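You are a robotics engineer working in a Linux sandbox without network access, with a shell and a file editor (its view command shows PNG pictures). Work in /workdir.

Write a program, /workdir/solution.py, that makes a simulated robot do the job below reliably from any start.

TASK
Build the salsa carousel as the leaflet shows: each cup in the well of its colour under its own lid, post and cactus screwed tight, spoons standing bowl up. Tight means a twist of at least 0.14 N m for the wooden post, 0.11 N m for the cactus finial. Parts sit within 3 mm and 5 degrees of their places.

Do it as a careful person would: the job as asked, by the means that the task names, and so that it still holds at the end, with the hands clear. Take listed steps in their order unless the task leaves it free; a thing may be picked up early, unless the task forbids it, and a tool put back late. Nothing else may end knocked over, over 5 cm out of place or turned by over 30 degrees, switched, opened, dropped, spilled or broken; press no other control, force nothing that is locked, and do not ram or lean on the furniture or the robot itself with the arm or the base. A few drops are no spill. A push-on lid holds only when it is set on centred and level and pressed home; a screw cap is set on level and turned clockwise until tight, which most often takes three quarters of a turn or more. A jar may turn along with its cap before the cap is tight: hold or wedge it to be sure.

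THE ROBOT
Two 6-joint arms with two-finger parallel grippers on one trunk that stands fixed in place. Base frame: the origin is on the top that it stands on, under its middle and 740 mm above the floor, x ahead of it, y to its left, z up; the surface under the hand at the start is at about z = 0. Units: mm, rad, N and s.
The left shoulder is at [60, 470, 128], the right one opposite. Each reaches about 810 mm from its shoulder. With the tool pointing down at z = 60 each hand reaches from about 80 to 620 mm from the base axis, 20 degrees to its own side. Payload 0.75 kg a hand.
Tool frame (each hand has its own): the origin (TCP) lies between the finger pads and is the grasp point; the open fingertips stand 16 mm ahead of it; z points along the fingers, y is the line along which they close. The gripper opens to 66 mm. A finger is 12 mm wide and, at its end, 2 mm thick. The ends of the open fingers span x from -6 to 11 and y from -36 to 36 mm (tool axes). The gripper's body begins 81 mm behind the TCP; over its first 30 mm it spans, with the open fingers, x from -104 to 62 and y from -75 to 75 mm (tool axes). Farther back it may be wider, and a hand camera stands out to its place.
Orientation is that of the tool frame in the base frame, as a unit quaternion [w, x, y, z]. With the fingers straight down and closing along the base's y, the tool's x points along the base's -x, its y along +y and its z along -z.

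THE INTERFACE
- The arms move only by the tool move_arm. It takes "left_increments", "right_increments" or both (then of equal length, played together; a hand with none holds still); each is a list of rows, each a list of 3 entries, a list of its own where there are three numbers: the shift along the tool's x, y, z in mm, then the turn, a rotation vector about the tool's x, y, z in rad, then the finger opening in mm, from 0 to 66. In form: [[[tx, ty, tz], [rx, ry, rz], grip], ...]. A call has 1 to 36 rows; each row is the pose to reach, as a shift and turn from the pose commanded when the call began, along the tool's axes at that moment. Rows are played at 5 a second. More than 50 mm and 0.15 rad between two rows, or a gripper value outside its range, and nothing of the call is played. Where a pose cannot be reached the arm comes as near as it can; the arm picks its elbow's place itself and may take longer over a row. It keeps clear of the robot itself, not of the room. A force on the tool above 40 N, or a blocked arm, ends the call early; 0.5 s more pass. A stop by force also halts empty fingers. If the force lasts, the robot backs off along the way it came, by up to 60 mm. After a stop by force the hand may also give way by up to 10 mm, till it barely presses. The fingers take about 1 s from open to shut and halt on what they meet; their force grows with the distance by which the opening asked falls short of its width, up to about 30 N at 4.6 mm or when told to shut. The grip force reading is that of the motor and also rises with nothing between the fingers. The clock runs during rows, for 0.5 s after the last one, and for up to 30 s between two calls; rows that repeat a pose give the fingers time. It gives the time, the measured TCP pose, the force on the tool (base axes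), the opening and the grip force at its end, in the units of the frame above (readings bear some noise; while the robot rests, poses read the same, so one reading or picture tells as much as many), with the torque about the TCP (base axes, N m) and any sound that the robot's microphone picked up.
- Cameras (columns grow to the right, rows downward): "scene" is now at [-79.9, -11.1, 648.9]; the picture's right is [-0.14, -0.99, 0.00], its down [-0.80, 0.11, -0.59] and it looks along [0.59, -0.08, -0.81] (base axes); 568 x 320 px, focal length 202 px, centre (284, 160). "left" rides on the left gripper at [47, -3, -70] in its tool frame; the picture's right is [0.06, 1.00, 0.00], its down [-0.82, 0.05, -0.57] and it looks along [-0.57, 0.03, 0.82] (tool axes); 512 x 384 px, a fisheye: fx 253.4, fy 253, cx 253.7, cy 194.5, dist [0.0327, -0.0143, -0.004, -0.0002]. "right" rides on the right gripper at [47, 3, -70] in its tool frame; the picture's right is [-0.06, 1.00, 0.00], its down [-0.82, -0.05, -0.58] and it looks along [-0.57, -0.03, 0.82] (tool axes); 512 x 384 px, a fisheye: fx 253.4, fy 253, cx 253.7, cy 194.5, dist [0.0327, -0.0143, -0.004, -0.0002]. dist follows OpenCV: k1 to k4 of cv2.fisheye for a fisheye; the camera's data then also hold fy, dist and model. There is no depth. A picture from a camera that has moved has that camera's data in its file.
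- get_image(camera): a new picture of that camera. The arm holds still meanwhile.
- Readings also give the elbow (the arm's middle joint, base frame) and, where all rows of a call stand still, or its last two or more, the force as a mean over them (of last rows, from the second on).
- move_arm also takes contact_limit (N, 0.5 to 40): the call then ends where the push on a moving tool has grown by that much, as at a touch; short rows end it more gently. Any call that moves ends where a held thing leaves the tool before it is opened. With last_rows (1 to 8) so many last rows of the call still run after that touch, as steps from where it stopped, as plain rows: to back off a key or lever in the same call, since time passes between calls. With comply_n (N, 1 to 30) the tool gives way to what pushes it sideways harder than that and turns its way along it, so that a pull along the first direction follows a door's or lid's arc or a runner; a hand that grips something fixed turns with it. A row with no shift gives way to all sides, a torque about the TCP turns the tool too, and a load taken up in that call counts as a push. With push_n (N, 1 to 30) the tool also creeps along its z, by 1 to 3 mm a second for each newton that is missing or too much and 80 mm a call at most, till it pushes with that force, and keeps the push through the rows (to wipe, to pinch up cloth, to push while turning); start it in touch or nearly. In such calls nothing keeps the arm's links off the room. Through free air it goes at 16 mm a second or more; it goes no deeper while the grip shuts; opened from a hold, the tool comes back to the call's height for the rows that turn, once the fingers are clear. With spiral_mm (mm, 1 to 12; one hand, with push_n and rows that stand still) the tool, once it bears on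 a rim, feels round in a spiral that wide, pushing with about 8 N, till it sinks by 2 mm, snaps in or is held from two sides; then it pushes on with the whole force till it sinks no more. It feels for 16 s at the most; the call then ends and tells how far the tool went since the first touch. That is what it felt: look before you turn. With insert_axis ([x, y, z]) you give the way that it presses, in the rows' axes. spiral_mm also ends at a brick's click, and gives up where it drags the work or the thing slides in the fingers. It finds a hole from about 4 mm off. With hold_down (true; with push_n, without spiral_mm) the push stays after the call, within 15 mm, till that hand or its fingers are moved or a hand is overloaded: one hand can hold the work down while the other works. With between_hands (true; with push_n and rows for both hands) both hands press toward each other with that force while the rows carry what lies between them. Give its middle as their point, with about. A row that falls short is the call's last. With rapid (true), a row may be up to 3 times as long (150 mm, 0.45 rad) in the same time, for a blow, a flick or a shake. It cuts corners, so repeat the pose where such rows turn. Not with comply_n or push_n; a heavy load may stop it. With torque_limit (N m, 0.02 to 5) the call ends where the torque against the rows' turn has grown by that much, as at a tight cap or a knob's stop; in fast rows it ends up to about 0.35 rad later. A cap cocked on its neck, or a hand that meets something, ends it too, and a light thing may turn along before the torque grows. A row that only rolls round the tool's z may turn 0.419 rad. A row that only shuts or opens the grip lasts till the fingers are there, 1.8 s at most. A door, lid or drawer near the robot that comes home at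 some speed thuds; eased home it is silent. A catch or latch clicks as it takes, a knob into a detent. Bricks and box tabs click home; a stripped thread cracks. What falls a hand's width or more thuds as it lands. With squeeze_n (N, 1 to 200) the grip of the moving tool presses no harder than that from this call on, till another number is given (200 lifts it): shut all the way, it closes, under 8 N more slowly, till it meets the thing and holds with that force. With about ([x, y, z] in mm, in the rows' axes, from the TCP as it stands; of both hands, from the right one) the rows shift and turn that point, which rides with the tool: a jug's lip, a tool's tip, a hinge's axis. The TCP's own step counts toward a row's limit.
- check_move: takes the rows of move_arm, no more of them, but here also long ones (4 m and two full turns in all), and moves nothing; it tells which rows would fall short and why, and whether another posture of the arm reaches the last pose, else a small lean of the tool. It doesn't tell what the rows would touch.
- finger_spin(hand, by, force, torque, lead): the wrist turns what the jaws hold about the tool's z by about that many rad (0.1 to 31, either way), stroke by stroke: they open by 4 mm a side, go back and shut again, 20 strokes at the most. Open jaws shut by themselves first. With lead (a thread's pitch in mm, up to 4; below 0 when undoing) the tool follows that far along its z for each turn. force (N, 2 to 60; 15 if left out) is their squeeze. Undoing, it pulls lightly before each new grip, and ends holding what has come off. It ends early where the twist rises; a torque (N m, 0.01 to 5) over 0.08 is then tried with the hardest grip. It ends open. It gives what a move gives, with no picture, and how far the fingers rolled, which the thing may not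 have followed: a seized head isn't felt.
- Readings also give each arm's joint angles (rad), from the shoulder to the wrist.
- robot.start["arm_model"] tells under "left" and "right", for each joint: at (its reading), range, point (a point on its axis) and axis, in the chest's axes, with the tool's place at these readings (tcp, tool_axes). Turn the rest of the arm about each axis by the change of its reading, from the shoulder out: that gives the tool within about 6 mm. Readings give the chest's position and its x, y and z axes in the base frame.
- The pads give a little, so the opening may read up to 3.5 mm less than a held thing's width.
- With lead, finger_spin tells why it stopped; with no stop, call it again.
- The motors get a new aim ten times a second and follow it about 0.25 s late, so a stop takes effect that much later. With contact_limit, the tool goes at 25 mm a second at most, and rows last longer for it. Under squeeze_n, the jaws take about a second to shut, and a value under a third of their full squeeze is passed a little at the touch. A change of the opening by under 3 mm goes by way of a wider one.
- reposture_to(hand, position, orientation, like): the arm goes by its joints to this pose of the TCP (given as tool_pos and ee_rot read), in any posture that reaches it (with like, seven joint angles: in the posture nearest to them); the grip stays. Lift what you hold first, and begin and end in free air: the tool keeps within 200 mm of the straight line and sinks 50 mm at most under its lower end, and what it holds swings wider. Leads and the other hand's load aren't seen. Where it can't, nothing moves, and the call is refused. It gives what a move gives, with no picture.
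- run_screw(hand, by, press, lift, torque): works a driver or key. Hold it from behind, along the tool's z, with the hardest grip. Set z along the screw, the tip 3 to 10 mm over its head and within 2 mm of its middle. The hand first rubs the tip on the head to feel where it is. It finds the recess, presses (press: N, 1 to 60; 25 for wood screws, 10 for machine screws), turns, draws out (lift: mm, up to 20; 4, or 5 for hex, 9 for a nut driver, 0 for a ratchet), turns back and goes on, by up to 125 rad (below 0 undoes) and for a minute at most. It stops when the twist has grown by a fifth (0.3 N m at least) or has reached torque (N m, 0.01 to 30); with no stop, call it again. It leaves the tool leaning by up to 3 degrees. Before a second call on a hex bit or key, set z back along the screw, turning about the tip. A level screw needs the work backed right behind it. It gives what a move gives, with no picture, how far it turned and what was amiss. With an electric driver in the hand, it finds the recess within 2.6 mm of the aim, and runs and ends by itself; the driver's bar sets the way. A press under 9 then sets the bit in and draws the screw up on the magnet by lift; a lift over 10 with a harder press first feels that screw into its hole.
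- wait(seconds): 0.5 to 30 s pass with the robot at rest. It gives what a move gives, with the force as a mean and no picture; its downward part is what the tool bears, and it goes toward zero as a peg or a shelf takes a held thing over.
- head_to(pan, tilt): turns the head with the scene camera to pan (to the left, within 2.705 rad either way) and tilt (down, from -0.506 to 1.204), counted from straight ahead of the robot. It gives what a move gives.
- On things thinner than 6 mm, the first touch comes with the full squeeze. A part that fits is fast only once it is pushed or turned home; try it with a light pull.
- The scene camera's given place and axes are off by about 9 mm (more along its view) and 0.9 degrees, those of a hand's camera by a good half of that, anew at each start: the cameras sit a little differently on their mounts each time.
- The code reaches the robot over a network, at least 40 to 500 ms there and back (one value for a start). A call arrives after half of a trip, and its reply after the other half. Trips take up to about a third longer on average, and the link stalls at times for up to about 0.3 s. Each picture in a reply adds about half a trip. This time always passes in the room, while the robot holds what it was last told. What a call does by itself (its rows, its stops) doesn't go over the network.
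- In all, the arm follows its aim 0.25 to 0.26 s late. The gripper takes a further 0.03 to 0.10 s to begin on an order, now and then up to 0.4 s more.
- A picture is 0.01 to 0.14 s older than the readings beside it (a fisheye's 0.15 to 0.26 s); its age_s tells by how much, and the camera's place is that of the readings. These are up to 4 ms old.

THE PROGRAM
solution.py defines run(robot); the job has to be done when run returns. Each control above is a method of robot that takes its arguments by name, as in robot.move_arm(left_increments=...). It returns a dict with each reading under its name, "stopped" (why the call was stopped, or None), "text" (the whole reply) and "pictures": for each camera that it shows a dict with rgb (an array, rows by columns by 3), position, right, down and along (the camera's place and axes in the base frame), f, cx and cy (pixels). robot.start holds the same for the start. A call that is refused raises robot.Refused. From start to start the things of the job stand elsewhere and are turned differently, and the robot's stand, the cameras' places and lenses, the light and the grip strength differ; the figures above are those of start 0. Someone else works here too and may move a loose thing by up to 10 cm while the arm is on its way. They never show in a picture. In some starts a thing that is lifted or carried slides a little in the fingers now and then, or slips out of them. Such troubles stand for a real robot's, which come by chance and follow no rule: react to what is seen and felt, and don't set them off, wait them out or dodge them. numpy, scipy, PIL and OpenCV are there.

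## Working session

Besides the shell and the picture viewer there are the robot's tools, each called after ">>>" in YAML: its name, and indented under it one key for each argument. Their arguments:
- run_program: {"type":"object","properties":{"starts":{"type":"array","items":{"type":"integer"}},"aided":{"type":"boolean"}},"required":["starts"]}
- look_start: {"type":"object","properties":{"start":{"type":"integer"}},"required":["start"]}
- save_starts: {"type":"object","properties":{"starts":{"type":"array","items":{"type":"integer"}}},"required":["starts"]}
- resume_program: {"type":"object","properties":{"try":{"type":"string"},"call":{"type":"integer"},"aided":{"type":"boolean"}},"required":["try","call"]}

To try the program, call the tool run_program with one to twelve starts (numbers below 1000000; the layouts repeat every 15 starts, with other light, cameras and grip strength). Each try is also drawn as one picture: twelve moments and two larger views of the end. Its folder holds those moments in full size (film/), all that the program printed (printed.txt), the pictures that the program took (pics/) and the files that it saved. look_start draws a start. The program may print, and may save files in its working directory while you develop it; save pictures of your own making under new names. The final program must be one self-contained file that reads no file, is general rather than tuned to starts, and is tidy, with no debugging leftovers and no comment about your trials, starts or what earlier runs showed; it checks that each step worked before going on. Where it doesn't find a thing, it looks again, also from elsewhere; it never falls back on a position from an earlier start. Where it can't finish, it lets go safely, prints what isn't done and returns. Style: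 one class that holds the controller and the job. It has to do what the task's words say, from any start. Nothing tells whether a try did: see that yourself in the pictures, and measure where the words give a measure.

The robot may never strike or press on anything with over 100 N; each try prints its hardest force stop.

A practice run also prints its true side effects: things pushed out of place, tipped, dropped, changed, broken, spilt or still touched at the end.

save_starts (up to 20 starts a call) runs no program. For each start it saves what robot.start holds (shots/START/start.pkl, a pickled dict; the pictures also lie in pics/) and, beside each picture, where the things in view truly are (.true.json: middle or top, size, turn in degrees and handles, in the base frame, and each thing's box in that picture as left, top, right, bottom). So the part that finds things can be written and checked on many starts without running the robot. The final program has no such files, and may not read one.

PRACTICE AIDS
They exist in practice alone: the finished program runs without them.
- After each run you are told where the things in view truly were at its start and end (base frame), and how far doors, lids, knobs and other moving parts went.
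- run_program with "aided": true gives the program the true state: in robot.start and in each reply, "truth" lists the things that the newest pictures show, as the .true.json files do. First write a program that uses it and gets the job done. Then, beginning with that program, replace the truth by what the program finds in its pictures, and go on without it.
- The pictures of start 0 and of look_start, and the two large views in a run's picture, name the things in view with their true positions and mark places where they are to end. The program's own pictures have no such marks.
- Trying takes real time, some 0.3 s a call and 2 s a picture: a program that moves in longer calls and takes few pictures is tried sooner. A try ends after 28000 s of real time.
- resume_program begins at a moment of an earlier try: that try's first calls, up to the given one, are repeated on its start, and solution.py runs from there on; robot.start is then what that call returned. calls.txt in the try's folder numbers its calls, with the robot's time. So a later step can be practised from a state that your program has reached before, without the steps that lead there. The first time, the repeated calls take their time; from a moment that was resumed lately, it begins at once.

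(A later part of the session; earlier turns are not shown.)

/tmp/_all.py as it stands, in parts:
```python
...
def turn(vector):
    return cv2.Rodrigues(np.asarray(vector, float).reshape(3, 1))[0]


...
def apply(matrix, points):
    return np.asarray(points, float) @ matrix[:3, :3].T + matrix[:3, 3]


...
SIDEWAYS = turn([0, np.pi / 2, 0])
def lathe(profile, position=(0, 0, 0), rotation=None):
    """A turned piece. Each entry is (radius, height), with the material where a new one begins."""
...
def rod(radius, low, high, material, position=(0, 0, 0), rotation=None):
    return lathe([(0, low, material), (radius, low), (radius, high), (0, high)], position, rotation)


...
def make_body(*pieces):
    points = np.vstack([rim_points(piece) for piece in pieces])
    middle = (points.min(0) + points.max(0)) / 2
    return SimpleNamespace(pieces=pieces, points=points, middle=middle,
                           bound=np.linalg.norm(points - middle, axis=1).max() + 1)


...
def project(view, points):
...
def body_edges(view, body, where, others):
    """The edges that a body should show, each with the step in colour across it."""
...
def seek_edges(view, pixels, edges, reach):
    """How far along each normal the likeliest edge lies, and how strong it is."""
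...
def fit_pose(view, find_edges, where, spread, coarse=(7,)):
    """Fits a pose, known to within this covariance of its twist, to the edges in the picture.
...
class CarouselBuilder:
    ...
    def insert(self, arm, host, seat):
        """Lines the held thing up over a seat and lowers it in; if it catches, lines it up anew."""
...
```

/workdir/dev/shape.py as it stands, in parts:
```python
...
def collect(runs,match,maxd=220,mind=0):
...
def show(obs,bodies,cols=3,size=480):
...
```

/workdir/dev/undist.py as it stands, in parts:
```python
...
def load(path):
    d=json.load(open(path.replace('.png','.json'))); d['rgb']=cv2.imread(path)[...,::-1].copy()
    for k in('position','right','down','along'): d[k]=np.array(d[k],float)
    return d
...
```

View /tmp/a.png

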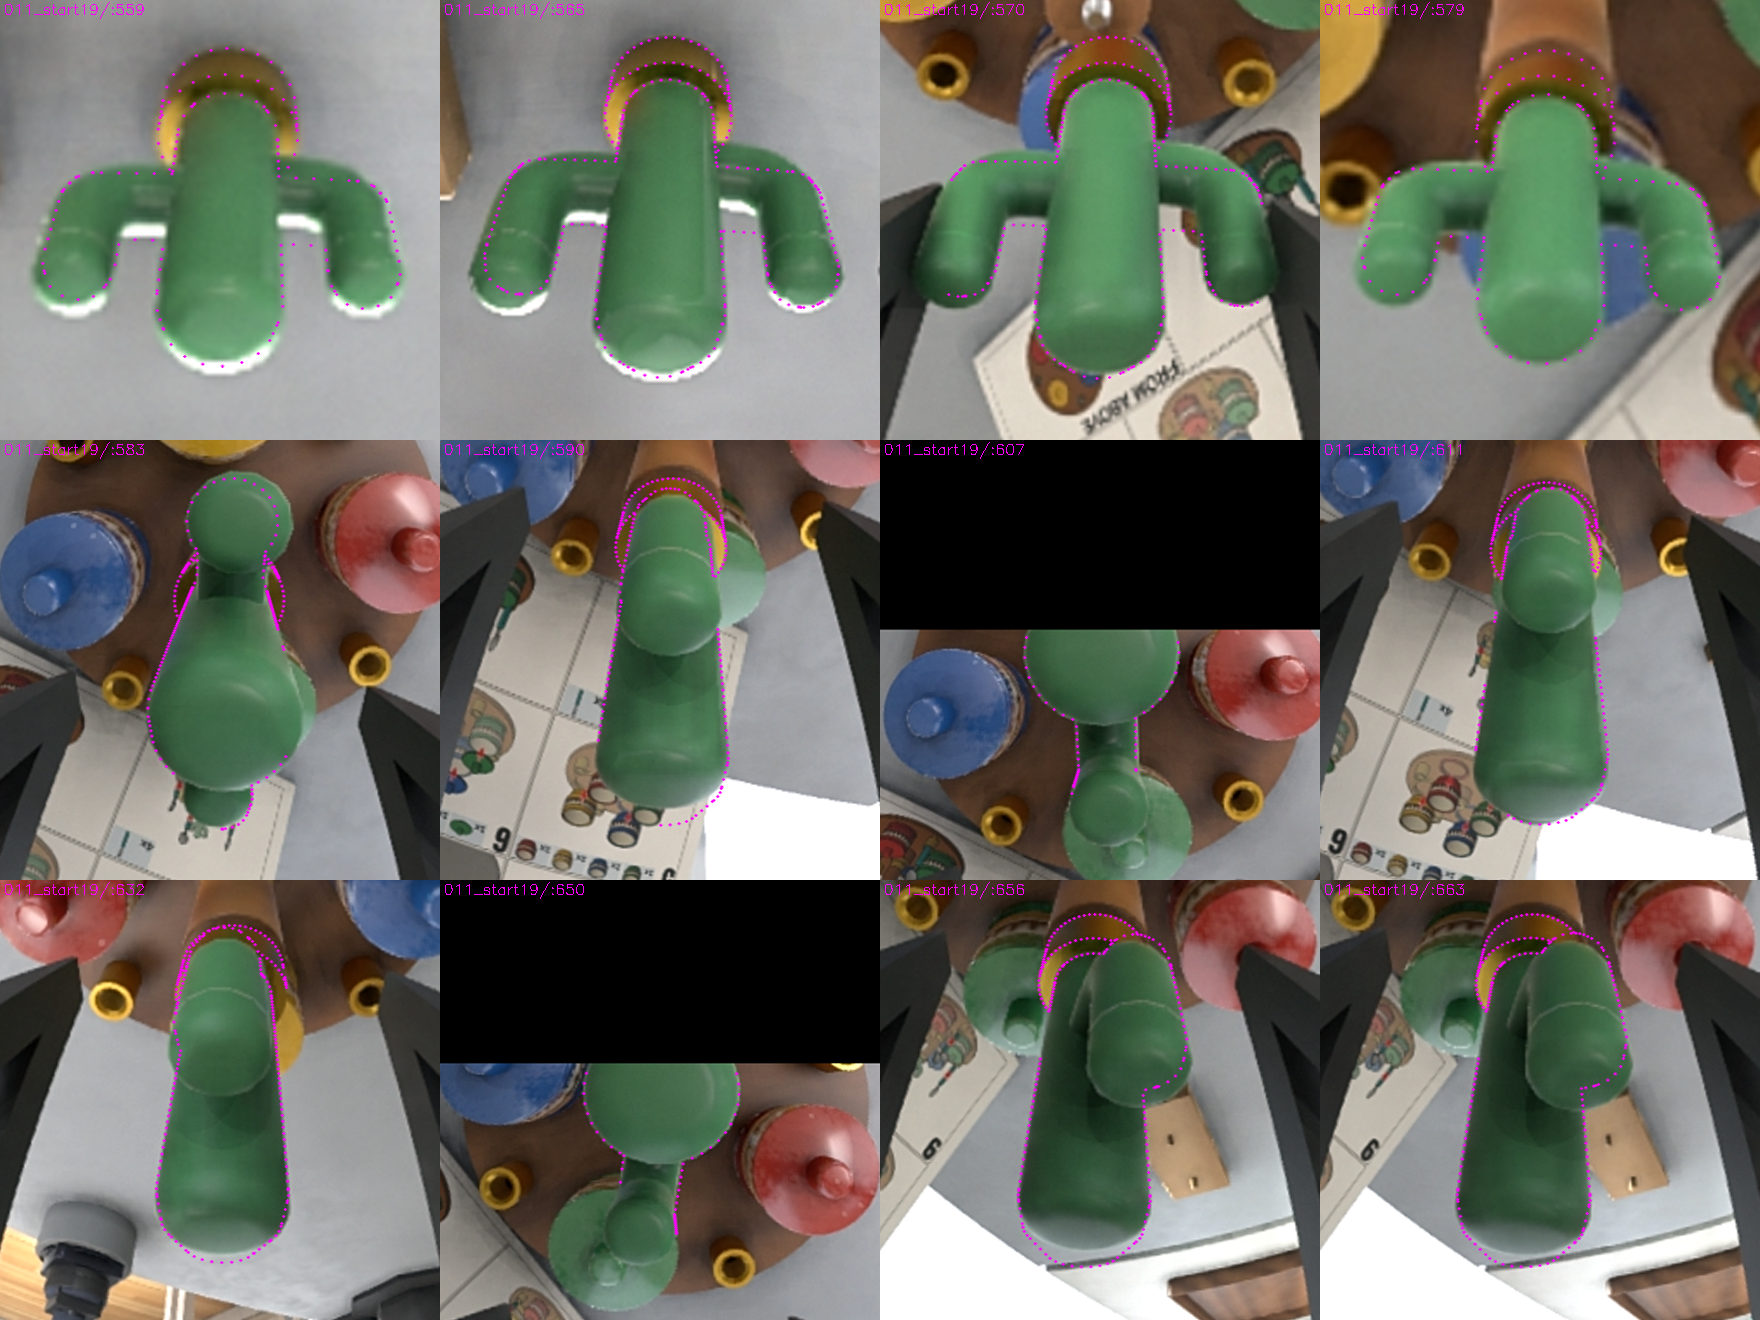

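```bash
cd /workdir/dev; python3 - <<'E'
import json,glob
for f in glob.glob('/workdir/shots/1/pics/*scene*.true.json')+glob.glob('/workdir/shots/1/*scene*.true.json'):
    t=json.load(open(f)); t=t['things'] if isinstance(t,dict) else t
    for x in t: print(x['name'],x.get('size'),x.get('centre'))
E
cat > /tmp/c1.py <<'E'
import sys; sys.path.insert(0,'/workdir/dev')
from shape import *
def stem(radius, length, tip, position, rotation=None):
    return lathe([(0,0,'green'),(radius,0),(radius,length-tip),(radius-.3*tip,length-.3*tip),(radius-tip,length),(0,length)],position,rotation)
def cactus(p):
    R,H,tip,r,X,zb,zt,b,tp,fr,fh=p
    return make_body(lathe([(3, 6, "hole"), (3, 0, "brass"), (fr, 0, "bronze"), (fr, fh, "brass"), (7, fh)]),
        stem(R,H-fh,tip,(0,0,fh)),*[stem(r,zt-zb-b+1.5,tp,(s*X,0,zb+b-1.5)) for s in(-1,1)],rod(r,-X+b-1.5,X-b+1.5,'green',(0,0,zb),SIDEWAYS),
        *[rod(r,-1.5,b*1.414+1.5,'green',(s*(X-b),0,zb),turn([0,s*np.pi/4,0])) for s in(-1,1)])
obs=collect(['011_start19/','010_start19/','010_start1/','010_start20/'],'cactus',200)
print(len(obs))
def score(p,show_=False):
    body=cactus(p); sh=[]
    for o in obs:
        sp=np.diag([1.5,1.5,1.5,.02,.02,.08])**2
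        f=fit_pose(o.view,lambda at:body_edges(o.view,body,at,o.others),o.first,sp)
        o.pose=f.pose
        e=body_edges(o.view,body,f.pose,o.others)
        if len(e.points)<12: continue
        off,st=seek_edges(o.view,project(o.view,apply(f.pose,e.points)),e,3)
        sh.append(np.mean((st>4.5)/(1+(off/1.0)**2))*(3 if o.dist>85 else 1))
    return np.mean(sh)
p=np.array([7.9,62.3,3.5,5,19,30.5,52.5,5,3.5,11,11.]); st=np.array([.15,.6,.7,.2,.4,.7,.7,1,.6,.3,.5]); best=score(p); print(best)
for it in range(3):
    for i in range(len(p)):
        for s in(1,-1):
            ok=False
            while True:
                q=p.copy(); q[i]+=s*st[i]; v=score(q)
                if v>best+.001: best,p,ok=v,q,True
                else: break
            if ok: break
    print(it,round(best,3),p,flush=True); st*=.7
score(p); body=cactus(p); show(obs[::max(1,len(obs)//8)][:8],lambda n:body,4,400)
E
timeout 570 python3 /tmp/c1.py
```

```text
carousel foot [140.0, 140.0, 77.0] [331.0, 73.0, 39.0]
glide ring [54.0, 54.0, 8.0] [339.0, 501.0, 4.0]
brass collar [28.0, 28.0, 8.0] [147.0, 114.0, 4.0]
wooden turntable [210.0, 210.0, 34.0] [284.0, 300.0, 17.0]
red salsa cup [56.0, 55.0, 46.0] [272.0, -307.0, 23.0]
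red cup lid [56.0, 56.0, 28.0] [333.0, -187.0, 14.0]
yellow salsa cup [56.0, 55.0, 46.0] [139.0, -59.0, 23.0]
yellow cup lid [56.0, 56.0, 28.0] [263.0, -458.0, 14.0]
blue salsa cup [56.0, 55.0, 46.0] [168.0, -364.0, 23.0]
blue cup lid [56.0, 56.0, 28.0] [312.0, -63.0, 14.0]
green salsa cup [56.0, 55.0, 46.0] [34.0, -228.0, 23.0]
green cup lid [56.0, 56.0, 28.0] [373.0, -401.0, 14.0]
salsa spoon [23.0, 11.0, 117.0] [426.0, -91.0, 66.0]
salsa spoon [23.0, 11.0, 117.0] [435.0, -140.0, 66.0]
salsa spoon [23.0, 11.0, 117.0] [443.0, -189.0, 66.0]
salsa spoon [23.0, 11.0, 117.0] [452.0, -238.0, 66.0]
27
1.0263257626823874
0 1.042 [ 7.9 62.3  3.5  5.  19.  29.1 53.2  5.   2.9 11.  11. ]
1 1.05 [ 7.9  61.88  3.01  5.   19.   29.59 53.2   4.3   2.9  11.   11.  ]
2 1.05 [ 7.9  61.88  3.01  5.   19.   29.59 53.2   4.3   2.9  11.   11.  ]
```

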